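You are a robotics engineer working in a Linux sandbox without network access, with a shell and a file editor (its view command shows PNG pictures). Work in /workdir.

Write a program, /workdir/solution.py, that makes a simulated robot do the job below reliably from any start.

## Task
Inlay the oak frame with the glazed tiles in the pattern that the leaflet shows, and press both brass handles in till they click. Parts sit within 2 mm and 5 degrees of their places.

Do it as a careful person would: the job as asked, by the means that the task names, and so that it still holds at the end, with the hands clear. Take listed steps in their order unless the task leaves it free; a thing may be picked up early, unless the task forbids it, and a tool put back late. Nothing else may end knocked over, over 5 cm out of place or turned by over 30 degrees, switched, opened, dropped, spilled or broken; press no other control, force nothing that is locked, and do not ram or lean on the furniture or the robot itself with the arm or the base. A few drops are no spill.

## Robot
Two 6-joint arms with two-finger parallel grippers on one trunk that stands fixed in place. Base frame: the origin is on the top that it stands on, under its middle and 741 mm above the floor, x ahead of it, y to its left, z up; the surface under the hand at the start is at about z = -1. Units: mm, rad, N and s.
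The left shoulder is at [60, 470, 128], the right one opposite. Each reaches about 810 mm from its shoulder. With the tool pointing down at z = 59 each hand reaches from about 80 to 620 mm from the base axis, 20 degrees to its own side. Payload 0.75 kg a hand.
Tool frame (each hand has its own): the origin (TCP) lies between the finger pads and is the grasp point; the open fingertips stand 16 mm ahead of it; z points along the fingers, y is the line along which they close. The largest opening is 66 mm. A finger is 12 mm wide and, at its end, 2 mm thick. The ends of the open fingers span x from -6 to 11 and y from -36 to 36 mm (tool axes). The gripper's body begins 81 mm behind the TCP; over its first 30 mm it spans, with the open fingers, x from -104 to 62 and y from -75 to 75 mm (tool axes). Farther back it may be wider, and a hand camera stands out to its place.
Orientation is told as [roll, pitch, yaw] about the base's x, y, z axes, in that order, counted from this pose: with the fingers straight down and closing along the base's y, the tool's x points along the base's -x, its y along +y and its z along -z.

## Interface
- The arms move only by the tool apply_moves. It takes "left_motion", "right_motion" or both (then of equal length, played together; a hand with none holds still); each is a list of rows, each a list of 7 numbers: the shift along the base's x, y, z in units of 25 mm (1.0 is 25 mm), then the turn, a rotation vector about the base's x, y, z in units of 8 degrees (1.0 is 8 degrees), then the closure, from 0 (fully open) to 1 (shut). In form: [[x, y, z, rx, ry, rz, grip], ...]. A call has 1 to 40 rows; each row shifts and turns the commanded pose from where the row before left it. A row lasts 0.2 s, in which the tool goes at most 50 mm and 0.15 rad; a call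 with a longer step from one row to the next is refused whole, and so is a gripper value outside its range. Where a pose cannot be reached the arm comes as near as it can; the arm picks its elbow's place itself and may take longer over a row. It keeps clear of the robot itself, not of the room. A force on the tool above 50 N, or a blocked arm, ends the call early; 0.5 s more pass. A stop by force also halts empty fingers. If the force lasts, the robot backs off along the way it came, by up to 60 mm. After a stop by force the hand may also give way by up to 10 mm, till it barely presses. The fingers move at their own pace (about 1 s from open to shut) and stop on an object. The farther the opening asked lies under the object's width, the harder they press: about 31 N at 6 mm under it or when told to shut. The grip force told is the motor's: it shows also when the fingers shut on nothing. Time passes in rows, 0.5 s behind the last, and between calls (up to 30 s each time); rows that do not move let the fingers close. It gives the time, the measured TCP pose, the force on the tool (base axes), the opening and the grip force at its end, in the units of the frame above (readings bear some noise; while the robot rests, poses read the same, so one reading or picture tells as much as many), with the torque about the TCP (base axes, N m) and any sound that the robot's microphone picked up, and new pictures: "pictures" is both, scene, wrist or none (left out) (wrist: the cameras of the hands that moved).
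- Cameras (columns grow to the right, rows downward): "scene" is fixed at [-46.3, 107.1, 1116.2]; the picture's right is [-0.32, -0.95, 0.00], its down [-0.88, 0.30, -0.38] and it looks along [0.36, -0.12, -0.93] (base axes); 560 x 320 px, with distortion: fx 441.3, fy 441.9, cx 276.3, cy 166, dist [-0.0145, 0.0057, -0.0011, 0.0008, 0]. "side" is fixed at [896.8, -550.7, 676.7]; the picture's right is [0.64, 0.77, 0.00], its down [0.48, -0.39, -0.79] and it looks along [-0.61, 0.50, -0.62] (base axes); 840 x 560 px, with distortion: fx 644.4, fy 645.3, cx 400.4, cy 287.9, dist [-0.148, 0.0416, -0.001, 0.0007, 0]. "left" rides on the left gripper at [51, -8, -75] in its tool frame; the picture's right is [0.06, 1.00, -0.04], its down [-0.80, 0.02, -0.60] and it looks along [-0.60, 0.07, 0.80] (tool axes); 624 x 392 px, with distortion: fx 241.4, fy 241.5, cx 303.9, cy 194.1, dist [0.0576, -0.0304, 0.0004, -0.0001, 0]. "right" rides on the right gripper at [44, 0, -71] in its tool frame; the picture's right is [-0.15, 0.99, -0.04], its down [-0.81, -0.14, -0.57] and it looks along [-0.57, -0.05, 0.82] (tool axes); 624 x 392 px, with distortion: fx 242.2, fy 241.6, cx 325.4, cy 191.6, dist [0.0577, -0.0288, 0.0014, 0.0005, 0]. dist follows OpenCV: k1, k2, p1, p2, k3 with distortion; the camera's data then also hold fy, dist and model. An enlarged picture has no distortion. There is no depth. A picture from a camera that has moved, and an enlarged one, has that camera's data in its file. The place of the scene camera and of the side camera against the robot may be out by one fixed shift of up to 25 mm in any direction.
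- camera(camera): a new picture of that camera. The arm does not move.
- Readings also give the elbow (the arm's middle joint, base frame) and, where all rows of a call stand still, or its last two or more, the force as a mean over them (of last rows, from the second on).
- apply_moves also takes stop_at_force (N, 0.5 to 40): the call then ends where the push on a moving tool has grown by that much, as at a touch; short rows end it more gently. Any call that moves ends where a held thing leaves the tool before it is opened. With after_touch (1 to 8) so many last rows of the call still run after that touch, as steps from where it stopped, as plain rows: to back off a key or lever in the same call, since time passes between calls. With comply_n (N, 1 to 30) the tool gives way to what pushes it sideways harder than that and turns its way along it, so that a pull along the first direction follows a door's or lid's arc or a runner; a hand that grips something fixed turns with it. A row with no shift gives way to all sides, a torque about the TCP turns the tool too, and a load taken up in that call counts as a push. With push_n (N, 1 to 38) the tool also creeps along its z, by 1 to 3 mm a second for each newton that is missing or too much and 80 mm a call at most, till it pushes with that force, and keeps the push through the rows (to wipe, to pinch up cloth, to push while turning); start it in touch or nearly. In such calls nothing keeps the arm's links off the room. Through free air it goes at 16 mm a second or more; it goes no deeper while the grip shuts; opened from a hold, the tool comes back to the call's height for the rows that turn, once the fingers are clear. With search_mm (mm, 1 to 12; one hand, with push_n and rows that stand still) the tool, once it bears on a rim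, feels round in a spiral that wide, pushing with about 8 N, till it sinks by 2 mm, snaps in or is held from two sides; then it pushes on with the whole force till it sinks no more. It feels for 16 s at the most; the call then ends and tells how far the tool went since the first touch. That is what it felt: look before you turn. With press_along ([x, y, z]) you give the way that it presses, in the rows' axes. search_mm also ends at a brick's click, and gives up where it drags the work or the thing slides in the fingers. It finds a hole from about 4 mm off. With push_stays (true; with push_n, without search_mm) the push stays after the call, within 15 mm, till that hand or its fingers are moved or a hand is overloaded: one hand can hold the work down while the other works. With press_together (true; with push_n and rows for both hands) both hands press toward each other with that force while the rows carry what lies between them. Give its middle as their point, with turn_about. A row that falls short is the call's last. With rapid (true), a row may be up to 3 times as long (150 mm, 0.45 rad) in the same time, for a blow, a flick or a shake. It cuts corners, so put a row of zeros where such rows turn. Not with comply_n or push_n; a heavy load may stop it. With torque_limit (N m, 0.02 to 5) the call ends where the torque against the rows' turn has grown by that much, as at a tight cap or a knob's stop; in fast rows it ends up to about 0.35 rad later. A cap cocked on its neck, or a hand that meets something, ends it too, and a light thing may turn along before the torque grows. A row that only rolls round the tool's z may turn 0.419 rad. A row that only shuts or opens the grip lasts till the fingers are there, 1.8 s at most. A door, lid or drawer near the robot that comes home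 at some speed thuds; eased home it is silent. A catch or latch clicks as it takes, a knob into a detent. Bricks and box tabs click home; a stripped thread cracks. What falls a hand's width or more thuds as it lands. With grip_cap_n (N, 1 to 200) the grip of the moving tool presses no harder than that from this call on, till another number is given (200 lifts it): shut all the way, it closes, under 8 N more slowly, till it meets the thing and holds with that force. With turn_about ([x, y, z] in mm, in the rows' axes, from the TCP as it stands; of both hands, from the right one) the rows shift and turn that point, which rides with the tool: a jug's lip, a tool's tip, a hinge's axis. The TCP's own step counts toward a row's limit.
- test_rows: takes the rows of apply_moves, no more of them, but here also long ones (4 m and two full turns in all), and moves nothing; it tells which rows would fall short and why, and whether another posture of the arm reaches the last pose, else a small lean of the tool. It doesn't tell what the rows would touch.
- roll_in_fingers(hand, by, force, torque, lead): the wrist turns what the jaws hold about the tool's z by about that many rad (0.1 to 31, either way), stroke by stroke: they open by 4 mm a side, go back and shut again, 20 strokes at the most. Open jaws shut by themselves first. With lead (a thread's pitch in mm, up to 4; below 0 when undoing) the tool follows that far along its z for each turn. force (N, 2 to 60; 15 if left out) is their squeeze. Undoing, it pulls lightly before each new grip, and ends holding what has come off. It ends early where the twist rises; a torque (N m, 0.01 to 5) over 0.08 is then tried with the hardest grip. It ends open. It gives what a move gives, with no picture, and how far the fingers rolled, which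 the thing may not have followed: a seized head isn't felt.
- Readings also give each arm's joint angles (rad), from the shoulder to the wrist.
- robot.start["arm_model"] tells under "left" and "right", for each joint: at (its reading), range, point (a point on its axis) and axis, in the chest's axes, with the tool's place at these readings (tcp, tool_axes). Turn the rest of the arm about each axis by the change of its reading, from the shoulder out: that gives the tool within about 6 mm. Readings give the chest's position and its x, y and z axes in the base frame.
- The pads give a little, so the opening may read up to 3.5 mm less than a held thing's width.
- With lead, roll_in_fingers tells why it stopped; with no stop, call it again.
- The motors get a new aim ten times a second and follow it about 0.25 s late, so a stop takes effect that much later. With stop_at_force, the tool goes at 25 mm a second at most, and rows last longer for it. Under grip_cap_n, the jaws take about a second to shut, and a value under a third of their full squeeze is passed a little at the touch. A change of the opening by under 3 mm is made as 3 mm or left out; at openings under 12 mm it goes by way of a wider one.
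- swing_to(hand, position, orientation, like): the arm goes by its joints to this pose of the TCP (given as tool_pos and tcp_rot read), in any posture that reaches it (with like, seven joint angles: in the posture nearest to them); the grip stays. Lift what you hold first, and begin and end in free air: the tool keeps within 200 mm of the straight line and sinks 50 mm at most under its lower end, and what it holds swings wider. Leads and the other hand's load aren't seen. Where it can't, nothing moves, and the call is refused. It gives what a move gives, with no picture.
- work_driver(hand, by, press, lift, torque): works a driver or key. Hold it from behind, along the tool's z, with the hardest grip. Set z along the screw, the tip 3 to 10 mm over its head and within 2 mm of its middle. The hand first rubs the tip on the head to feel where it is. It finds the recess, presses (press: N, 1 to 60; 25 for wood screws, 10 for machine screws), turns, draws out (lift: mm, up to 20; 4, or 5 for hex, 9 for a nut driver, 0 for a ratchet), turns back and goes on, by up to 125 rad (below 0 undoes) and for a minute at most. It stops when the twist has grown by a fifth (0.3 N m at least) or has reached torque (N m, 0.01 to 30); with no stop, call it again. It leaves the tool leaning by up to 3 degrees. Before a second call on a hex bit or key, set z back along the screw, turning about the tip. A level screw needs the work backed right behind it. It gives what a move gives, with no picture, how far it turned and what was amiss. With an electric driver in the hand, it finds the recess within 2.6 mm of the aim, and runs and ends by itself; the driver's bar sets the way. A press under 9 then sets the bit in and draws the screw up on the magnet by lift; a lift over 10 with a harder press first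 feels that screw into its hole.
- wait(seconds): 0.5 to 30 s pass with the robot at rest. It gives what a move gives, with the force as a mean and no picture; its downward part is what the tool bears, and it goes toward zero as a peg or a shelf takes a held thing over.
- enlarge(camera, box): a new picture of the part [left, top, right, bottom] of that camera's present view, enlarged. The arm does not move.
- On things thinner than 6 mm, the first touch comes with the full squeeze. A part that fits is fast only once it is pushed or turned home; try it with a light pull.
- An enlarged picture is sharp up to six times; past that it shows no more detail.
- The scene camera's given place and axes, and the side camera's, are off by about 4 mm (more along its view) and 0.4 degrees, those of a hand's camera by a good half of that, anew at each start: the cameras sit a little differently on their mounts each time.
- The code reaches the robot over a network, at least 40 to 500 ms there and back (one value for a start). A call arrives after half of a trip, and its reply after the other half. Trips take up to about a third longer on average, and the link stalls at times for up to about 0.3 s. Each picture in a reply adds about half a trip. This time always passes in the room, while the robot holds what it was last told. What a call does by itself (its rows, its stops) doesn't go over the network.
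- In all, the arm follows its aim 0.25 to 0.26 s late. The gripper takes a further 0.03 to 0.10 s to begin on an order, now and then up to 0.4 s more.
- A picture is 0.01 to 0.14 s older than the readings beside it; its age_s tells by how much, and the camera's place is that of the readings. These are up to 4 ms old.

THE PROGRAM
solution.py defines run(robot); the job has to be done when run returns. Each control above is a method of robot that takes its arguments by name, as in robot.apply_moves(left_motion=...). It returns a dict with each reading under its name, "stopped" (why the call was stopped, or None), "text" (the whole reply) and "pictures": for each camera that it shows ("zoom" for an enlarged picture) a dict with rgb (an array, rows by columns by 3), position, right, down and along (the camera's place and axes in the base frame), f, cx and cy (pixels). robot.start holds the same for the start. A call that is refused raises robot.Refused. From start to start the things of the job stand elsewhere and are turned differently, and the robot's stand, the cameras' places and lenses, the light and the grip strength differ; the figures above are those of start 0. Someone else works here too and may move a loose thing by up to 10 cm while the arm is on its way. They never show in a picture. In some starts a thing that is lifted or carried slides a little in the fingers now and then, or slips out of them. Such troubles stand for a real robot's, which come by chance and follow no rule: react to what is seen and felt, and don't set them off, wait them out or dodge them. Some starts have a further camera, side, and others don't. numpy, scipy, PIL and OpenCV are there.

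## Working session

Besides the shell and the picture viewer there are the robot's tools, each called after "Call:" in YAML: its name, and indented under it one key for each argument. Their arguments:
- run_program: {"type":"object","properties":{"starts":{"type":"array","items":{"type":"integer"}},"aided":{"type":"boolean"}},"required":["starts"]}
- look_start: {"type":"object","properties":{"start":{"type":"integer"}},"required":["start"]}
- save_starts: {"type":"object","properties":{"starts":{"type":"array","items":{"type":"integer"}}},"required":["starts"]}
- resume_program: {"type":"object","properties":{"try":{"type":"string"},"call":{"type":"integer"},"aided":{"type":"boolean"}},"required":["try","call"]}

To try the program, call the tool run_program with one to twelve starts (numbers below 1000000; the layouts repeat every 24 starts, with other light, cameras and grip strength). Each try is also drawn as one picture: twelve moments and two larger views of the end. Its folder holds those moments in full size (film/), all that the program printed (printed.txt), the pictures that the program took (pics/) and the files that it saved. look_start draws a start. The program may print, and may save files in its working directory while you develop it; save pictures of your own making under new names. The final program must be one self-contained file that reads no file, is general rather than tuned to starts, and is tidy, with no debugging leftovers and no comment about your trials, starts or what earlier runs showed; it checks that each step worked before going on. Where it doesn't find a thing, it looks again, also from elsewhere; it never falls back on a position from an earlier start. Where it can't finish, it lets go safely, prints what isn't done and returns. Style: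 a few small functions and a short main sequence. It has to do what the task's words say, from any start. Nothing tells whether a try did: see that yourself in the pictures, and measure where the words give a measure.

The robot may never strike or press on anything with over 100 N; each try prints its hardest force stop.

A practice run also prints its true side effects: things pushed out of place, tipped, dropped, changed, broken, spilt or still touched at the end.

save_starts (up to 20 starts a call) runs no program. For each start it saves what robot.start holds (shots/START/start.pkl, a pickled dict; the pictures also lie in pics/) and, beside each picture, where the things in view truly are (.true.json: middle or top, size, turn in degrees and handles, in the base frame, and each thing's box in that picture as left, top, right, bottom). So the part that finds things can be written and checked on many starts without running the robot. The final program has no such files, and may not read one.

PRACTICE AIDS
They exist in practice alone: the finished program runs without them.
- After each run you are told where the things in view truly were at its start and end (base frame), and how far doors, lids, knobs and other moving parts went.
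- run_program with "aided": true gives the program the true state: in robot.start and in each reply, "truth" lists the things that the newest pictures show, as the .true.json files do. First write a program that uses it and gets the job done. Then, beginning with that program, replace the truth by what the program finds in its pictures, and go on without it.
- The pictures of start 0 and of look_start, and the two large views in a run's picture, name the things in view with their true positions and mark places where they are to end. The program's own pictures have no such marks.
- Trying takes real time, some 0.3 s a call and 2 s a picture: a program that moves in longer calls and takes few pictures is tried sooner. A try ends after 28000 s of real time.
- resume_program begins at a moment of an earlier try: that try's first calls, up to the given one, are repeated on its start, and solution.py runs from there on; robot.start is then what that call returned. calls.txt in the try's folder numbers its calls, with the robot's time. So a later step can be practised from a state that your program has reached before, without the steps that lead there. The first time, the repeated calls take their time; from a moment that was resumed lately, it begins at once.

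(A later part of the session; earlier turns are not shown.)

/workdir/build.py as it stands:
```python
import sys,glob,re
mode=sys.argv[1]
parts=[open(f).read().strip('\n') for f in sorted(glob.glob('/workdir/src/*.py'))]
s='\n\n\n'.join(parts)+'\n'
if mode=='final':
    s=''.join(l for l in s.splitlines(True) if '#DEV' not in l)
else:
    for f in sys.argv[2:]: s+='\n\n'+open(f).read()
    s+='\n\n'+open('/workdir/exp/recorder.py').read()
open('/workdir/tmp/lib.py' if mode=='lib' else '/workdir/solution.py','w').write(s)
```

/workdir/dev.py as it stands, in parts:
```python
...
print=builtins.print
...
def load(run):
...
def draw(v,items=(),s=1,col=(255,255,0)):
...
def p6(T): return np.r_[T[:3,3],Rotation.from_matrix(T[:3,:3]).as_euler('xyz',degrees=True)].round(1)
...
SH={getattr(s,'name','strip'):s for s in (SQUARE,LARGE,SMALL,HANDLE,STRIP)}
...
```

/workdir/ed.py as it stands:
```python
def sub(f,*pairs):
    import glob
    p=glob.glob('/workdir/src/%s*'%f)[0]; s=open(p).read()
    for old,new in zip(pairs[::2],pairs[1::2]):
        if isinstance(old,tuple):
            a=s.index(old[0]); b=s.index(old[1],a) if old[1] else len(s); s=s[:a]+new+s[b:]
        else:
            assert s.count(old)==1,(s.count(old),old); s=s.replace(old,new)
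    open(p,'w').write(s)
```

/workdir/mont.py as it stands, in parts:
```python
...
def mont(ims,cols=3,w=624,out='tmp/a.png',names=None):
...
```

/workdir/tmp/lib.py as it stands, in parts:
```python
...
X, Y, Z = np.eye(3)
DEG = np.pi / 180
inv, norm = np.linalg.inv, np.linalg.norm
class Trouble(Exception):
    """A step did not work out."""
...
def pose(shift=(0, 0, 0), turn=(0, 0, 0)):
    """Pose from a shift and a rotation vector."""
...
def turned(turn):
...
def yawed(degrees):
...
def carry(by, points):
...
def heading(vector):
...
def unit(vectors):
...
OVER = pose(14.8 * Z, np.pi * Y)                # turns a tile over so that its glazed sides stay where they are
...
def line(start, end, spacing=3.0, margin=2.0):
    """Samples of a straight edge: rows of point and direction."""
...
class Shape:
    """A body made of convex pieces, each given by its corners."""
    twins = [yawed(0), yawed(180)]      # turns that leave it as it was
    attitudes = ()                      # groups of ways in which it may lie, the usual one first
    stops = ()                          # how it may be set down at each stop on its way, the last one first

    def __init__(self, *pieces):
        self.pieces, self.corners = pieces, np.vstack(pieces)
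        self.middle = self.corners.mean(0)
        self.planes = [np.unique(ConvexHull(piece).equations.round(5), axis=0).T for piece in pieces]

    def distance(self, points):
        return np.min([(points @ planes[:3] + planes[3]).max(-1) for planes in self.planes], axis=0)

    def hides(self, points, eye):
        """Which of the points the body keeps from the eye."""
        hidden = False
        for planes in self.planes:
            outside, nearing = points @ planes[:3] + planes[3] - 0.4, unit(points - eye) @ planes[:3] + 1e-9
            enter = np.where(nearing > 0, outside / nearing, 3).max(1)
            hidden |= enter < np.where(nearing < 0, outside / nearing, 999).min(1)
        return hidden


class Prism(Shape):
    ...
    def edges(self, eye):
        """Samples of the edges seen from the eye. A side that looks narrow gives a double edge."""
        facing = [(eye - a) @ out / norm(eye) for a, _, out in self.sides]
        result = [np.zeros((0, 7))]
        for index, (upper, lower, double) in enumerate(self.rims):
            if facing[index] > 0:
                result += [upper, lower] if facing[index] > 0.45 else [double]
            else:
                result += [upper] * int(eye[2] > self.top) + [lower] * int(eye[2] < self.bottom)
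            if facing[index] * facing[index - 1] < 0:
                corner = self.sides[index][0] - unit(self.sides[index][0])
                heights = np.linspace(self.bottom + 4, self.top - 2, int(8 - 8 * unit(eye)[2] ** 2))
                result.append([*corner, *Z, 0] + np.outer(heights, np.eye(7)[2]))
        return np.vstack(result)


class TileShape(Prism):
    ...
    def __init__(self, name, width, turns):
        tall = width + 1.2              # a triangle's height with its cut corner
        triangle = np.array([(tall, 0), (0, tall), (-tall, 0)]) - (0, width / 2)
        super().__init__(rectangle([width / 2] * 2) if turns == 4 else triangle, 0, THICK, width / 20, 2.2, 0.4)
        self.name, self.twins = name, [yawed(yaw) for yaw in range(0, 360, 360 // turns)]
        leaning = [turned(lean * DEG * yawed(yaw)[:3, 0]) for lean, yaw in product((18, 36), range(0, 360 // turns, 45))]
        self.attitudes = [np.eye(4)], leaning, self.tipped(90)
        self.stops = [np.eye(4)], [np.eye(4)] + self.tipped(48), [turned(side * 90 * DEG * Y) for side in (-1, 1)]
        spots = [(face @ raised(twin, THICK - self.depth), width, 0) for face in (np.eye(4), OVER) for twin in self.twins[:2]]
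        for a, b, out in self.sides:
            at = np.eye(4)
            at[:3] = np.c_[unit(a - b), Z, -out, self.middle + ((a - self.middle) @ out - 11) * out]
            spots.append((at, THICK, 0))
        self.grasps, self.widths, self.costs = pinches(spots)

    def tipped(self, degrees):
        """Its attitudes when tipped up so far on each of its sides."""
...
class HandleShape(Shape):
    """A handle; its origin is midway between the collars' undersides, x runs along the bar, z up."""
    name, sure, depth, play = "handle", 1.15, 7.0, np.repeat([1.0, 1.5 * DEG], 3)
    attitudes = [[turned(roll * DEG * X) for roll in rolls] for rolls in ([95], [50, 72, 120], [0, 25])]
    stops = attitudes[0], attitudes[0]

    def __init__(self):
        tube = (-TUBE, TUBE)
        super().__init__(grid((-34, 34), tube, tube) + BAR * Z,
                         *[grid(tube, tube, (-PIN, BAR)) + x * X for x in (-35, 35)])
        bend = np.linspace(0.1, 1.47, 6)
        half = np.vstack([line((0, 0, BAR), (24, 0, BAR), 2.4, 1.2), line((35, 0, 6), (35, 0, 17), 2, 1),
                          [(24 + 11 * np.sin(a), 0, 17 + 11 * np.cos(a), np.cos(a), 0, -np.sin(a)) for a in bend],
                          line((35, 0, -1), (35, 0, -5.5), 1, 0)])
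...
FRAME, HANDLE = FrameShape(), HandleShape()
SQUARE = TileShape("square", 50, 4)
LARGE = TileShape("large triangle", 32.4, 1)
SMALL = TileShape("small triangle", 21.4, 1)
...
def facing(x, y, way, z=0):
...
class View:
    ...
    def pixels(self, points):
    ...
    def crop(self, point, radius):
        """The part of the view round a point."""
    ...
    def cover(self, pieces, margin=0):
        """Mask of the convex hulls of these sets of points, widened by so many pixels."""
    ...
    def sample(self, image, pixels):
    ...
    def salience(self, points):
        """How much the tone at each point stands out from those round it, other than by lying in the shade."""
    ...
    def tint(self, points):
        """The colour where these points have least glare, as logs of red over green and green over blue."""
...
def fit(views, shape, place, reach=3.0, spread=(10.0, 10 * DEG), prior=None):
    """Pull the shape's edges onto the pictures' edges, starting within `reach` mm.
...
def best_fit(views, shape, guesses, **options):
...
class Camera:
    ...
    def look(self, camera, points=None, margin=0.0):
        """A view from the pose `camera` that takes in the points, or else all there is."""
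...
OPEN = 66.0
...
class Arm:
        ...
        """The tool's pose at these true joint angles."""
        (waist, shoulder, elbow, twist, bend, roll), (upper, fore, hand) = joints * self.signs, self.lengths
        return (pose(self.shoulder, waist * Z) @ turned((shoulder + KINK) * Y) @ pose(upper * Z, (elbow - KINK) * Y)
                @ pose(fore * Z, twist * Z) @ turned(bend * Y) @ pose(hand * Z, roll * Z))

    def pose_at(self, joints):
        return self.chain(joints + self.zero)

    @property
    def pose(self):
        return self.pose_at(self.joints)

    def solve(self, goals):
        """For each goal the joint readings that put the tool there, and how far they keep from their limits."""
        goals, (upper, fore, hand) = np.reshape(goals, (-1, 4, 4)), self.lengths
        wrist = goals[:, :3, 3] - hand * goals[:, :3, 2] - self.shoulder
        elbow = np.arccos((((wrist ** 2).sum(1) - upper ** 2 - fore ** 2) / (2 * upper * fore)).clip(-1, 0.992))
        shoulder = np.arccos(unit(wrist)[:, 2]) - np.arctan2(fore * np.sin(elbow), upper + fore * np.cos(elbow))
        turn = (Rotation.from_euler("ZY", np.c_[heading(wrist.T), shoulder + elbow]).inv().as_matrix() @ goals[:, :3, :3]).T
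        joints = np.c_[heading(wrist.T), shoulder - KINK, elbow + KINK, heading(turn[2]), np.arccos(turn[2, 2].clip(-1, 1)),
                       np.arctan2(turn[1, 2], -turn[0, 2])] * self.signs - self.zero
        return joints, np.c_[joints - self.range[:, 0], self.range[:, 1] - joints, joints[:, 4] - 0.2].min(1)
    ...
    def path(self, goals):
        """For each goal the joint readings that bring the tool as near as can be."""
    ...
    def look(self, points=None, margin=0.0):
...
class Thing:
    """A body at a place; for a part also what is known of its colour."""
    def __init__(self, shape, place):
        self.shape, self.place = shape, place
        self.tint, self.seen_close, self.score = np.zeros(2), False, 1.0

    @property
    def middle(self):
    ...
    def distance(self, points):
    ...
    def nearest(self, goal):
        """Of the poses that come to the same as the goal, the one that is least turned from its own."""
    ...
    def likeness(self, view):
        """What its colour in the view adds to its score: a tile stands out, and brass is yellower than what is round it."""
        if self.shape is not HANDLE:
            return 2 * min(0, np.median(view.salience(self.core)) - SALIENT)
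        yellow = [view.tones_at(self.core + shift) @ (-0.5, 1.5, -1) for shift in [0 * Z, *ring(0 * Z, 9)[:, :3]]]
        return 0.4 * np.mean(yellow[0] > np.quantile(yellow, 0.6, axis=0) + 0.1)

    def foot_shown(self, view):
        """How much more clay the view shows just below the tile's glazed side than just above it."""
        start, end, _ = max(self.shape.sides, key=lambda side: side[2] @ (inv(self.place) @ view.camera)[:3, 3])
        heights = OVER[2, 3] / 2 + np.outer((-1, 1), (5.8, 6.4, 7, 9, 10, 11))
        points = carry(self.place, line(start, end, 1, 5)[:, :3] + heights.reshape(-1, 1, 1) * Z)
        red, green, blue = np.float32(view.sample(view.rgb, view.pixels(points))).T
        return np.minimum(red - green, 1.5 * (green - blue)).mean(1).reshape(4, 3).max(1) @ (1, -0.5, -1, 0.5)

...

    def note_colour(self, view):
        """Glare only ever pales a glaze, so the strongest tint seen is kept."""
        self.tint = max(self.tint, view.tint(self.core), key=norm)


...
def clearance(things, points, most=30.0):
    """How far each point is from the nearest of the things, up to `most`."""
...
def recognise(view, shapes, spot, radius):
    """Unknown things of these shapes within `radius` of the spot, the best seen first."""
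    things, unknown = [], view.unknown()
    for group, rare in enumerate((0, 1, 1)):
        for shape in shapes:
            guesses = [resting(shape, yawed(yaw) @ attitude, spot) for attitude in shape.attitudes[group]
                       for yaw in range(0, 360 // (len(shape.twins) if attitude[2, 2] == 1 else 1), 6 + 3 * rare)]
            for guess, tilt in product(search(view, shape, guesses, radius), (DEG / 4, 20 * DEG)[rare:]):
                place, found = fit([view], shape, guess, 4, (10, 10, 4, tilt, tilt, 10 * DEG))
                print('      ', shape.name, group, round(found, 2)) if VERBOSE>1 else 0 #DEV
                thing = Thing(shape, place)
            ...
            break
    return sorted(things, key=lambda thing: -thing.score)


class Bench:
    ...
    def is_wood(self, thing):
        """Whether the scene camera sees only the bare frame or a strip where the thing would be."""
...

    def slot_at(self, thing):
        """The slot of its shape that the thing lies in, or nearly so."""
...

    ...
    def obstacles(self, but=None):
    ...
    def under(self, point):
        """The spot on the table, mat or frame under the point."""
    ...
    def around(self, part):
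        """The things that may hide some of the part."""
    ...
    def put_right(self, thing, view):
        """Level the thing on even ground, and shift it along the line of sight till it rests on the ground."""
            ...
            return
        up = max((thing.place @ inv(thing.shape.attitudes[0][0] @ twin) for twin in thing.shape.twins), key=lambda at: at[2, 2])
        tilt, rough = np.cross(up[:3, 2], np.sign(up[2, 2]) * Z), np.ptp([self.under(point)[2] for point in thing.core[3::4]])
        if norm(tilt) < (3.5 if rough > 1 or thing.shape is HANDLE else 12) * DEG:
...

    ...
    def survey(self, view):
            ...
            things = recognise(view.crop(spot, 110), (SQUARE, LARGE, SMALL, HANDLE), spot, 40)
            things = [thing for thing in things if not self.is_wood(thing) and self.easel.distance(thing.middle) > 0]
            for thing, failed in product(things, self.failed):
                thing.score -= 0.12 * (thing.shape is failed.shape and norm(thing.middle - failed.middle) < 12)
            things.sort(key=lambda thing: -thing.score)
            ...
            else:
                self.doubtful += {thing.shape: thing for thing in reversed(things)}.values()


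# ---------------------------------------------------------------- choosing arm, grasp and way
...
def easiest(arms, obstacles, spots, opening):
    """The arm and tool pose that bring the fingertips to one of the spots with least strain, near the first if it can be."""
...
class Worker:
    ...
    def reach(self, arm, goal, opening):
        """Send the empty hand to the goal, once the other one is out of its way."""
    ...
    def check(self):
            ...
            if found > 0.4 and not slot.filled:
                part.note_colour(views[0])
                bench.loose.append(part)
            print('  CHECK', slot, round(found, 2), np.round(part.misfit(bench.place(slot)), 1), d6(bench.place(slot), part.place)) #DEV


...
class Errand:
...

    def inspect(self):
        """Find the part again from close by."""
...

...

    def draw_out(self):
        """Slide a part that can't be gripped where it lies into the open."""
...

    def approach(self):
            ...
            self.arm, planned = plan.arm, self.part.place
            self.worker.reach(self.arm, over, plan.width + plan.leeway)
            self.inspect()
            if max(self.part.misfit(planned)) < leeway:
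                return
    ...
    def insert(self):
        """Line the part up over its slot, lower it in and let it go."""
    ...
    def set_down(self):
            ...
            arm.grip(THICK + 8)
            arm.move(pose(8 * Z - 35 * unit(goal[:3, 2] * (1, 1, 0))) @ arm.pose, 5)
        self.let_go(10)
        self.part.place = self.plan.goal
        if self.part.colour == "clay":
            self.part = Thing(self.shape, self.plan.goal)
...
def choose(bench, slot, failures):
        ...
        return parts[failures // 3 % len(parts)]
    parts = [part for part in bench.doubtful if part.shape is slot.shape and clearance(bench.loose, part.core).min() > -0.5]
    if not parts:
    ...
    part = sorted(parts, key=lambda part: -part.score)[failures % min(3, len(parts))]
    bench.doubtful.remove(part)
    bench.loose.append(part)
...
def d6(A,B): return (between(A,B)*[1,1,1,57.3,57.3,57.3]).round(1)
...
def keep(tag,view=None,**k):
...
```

View /workdir/tmp/a.png

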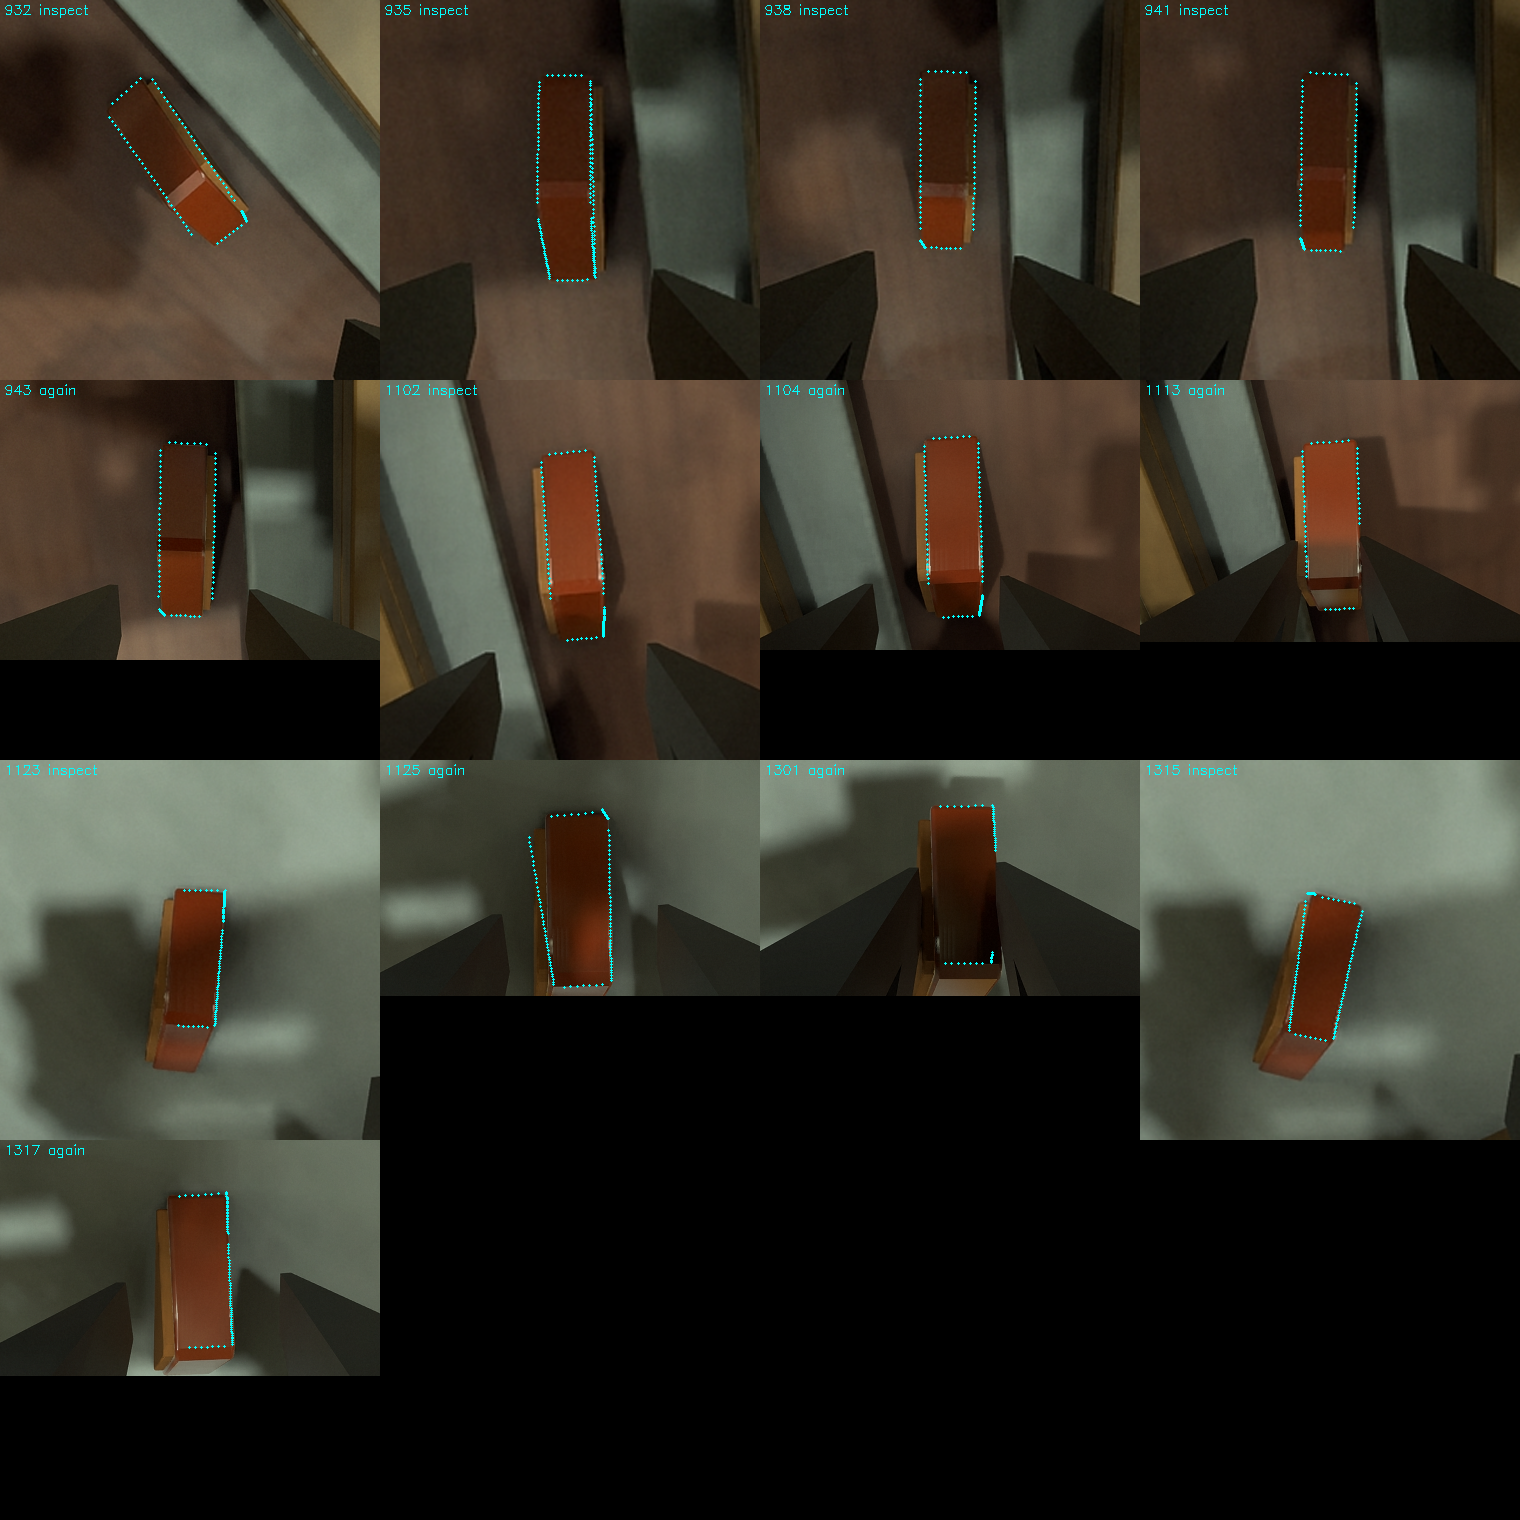

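```bash
cd /workdir && python3 - <<'EOF'
from ed import sub
sub('10','if facing[index] > 0.45 else','if facing[index] > 0.5 * abs(unit(eye)[2]) else','self.tipped(48)','self.tipped(43)',
'''    stops = ()   ''','''    rests = ()                          # how it can lie on even ground
    stops = ()   ''','''        self.stops = [np.eye(4)], [''','''        self.rests = [np.eye(4), OVER] + self.tipped(90)
        self.stops = [np.eye(4)], [''','''    stops = attitudes[0], attitudes[0]
''','''    rests, stops = attitudes[0], attitudes[:1] * 2
''')
sub('50','''        self.tint, self.seen_close, self.score = np.zeros(2), False, 1.0
''','''        self.tint, self.seen_close, self.score = np.zeros(2), False, 1.0
        self.glazed = np.zeros(3)       # the way that a tile on its edge has been seen to face
''','''    @property
    def colour(self):''','''    @property
    def on_edge(self):
        return self.shape is not HANDLE and abs(self.place[2, 2]) < 0.5

    @property
    def colour(self):''',
('''        heights = OVER[2, 3] / 2''','''    def note_colour'''),'''        heights = OVER[2, 3] / 2 + np.arange(-12, 12.1, 0.5)
        points = carry(self.place, line(start, end, 1, 5)[:, :3] + heights[:, None, None] * Z)
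        red, green, blue = np.float32(view.sample(view.rgb, view.pixels(points))).T
        clay = np.minimum(red - green, 1.5 * (green - blue)).mean(1)
        stripe = clay[5:-5] - (clay[:-10] + clay[10:]) / 2
        return stripe[:14].max() - stripe[-14:].max()

    def note_face(self, view):
        """A tile's outline is the same either way up; turn it so that its clay is where the views show that."""
        if self.on_edge:
            self.glazed = self.glazed + self.foot_shown(view) * self.place[:3, 2]
            print('  foot', self.foot_shown(view).round(), self.glazed.round()) #DEV
        if self.place[:3, 2] @ (self.glazed if self.on_edge else -Z if self.colour == "clay" else Z) < 0:
            self.place = self.place @ OVER

''','np.median(view.salience(self.core))','np.quantile(view.salience(self.core), 0.3)',
'''        up = max((thing.place @ inv(thing.shape.attitudes[0][0] @ twin) for twin in thing.shape.twins), key=lambda at: at[2, 2])
        tilt, rough = np.cross(up[:3, 2], np.sign(up[2, 2]) * Z), ''','''        ups = [thing.place[:3, :3] @ (rest @ twin)[2, :3] for rest, twin in product(thing.shape.rests, thing.shape.twins)]
        tilt, rough = np.cross(max(ups, key=Z.dot), Z), ''',
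'''            break
    return sorted(things, key=lambda thing: -thing.score)
''','''            break
    for whole, piece in product(things, things):            # a piece of a tile can look like a smaller one
        if whole.score > 0.62 and (whole.shape, piece.shape) in [(SQUARE, LARGE), (SQUARE, SMALL), (LARGE, SMALL)]:
            if view.sample(view.cover([whole.corners]), view.pixels(piece.core)).mean() > 0.8:
                piece.score = min(piece.score, whole.score - 0.05)
    return sorted(things, key=lambda thing: -thing.score)
''',
'''    def slot_at(self, thing):''','''    def is_laid(self, thing):
        slot = self.slot_at(thing)
        return slot is not None and slot.filled and thing.colour in (slot.colour, "white")

    def slot_at(self, thing):''',
'''            things = [thing for thing in things if not self.is_wood(thing) and self.easel.distance(thing.middle) > 0]
''','''            things = [thing for thing in things
                      if not (self.is_wood(thing) or self.is_laid(thing) or self.easel.distance(thing.middle) < 0)]
''','''                self.doubtful += {thing.shape: thing for thing in reversed(things)}.values()
''','''                self.doubtful += {thing.shape: thing for thing in reversed(things)}.values()
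        self.doubtful = [thing for thing in self.doubtful if clearance(self.loose, thing.core).min() > 3]
''')
sub('70','''                part.note_colour(views[0])
                bench.loose.append(part)
''','''                bench.doubtful.append(part)
''')
sub('80',('    def inspect(self):','    def draw_out'),'''    def inspect(self, trust=False):
        """Find the part again from close by; with `trust` it keeps its attitude if that still fits."""
        part, view = self.part, self.arm.look([self.part.middle], 70)
        prior = part.place #DEV
        view.blockers = self.bench.around(part)
        place, found = fit([view], self.shape, part.place, 4, (3, 3, 1, 2 * DEG, 2 * DEG, 3 * DEG))
        if not trust or found < 0.72:
            bare = copy(view)
            bare.blockers, bare.known = [], [thing for thing in self.bench.loose if thing is not part and thing.shape is part.shape]
            guesses = [thing.place for thing in [part] + recognise(bare, [self.shape], self.bench.under(part.middle), 28)[:3]]
            place, found = best_fit([view], self.shape, guesses, reach=4)
        keep('inspect', view, shape=self.shape.name, place=place, prior=prior, found=found); free = part.nearest(place) #DEV
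        seen = Thing(self.shape, part.nearest(place))
        seen.note_colour(view)
        if found + min(0, seen.likeness(view)) < 0.72 - 0.025 * self.failures or self.bench.is_laid(seen):
            raise Trouble(f"a {self.shape.name} is not where it was seen")
        part.place, part.tint, part.seen_close = seen.place, part.tint * (1 if part.seen_close else 0.6), True
        part.note_colour(view)
        if self.shape is not HANDLE:
            part.note_face(view)
        self.bench.put_right(part, view)
        print('  inspect', self.arm.name[0], round(found, 2), p6(part.place), d6(part.place, free), view.tint(part.core)) #DEV

    def look_from(self, turns):
        """Inspect the part along the z of one of these turns, with the hand that gets there best."""
        spots = [pose(self.part.middle) @ turn @ pose(distance * Z) for distance, turn in product((62, 80, 105), turns)]
        self.arm, tool = easiest(self.worker.arms, self.bench.obstacles(), spots, OPEN)
        self.worker.reach(self.arm, tool, OPEN)
        self.inspect()

    def look_over(self):
        """Take a first close look: from above, and at a slant if it is a tile on its edge."""
        if not self.part.on_edge:
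            self.look_from([yawed(50 * self.failures + yaw) for yaw in range(0, 180, 90 if self.failures else 20)])
        if self.part.on_edge:
            across = turned(heading(self.part.place[:, 2]) * Z) @ yawed(90 + 180 * self.failures)
            self.look_from([across @ turned(slant * DEG * X) for slant in (35, 25, -35, -25)])

''','''plan.width + plan.leeway)
            self.inspect()
''','''plan.width + plan.leeway)
            self.inspect(trust=self.part.on_edge)
''','pose(8 * Z - 35 * unit(','pose(-35 * unit(',
('''    parts = [part for part in bench.doubtful if''','''    bench.doubtful.remove(part)'''),'''    parts = [part for part in bench.doubtful if part.shape is slot.shape]
    if not parts:
        raise Trouble(f"no {slot.colour} {slot.shape.name} was found")
    part = max(parts, key=lambda part: part.score + 0.15 * (part.colour == slot.colour))
''','''        self.part.place = self.plan.goal
        if self.part.colour == "clay":''','''        self.part.place, self.part.glazed = self.plan.goal, np.zeros(3)
        if self.part.colour == "clay":''')
EOF
cat > exp/t_foot.py <<'EOF'
import sys; sys.path.insert(0,"/workdir")
from dev import *
ims=[];names=[]
for run in ['022_start102','022_start108','022_start110','022_start116']:
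    st,rec,K,view=load(run)
    for k in K:
        if k['tag']=='inspect' and k['found']>.72 and Thing(SH[k['shape']],k['place']).on_edge:
            v=view(k); t=Thing(SH[k['shape']],k['place']); e=t.foot_shown(v)
            c=v.crop(t.middle,32); ims.append(draw(c,[],150/c.size[0])); names.append('%d %d'%(k['call'],e))
            cv2.circle(ims[-1],tuple(((c.pixels(carry(t.place,t.shape.middle-np.sign(e)*14*Z))+.5)*150/c.size[0]).astype(int).tolist()),3,(0,255,0),-1)
mont(ims[:30],10,150,names=names)
EOF
python3 exp/t_foot.py
```

```text
(no output)
```

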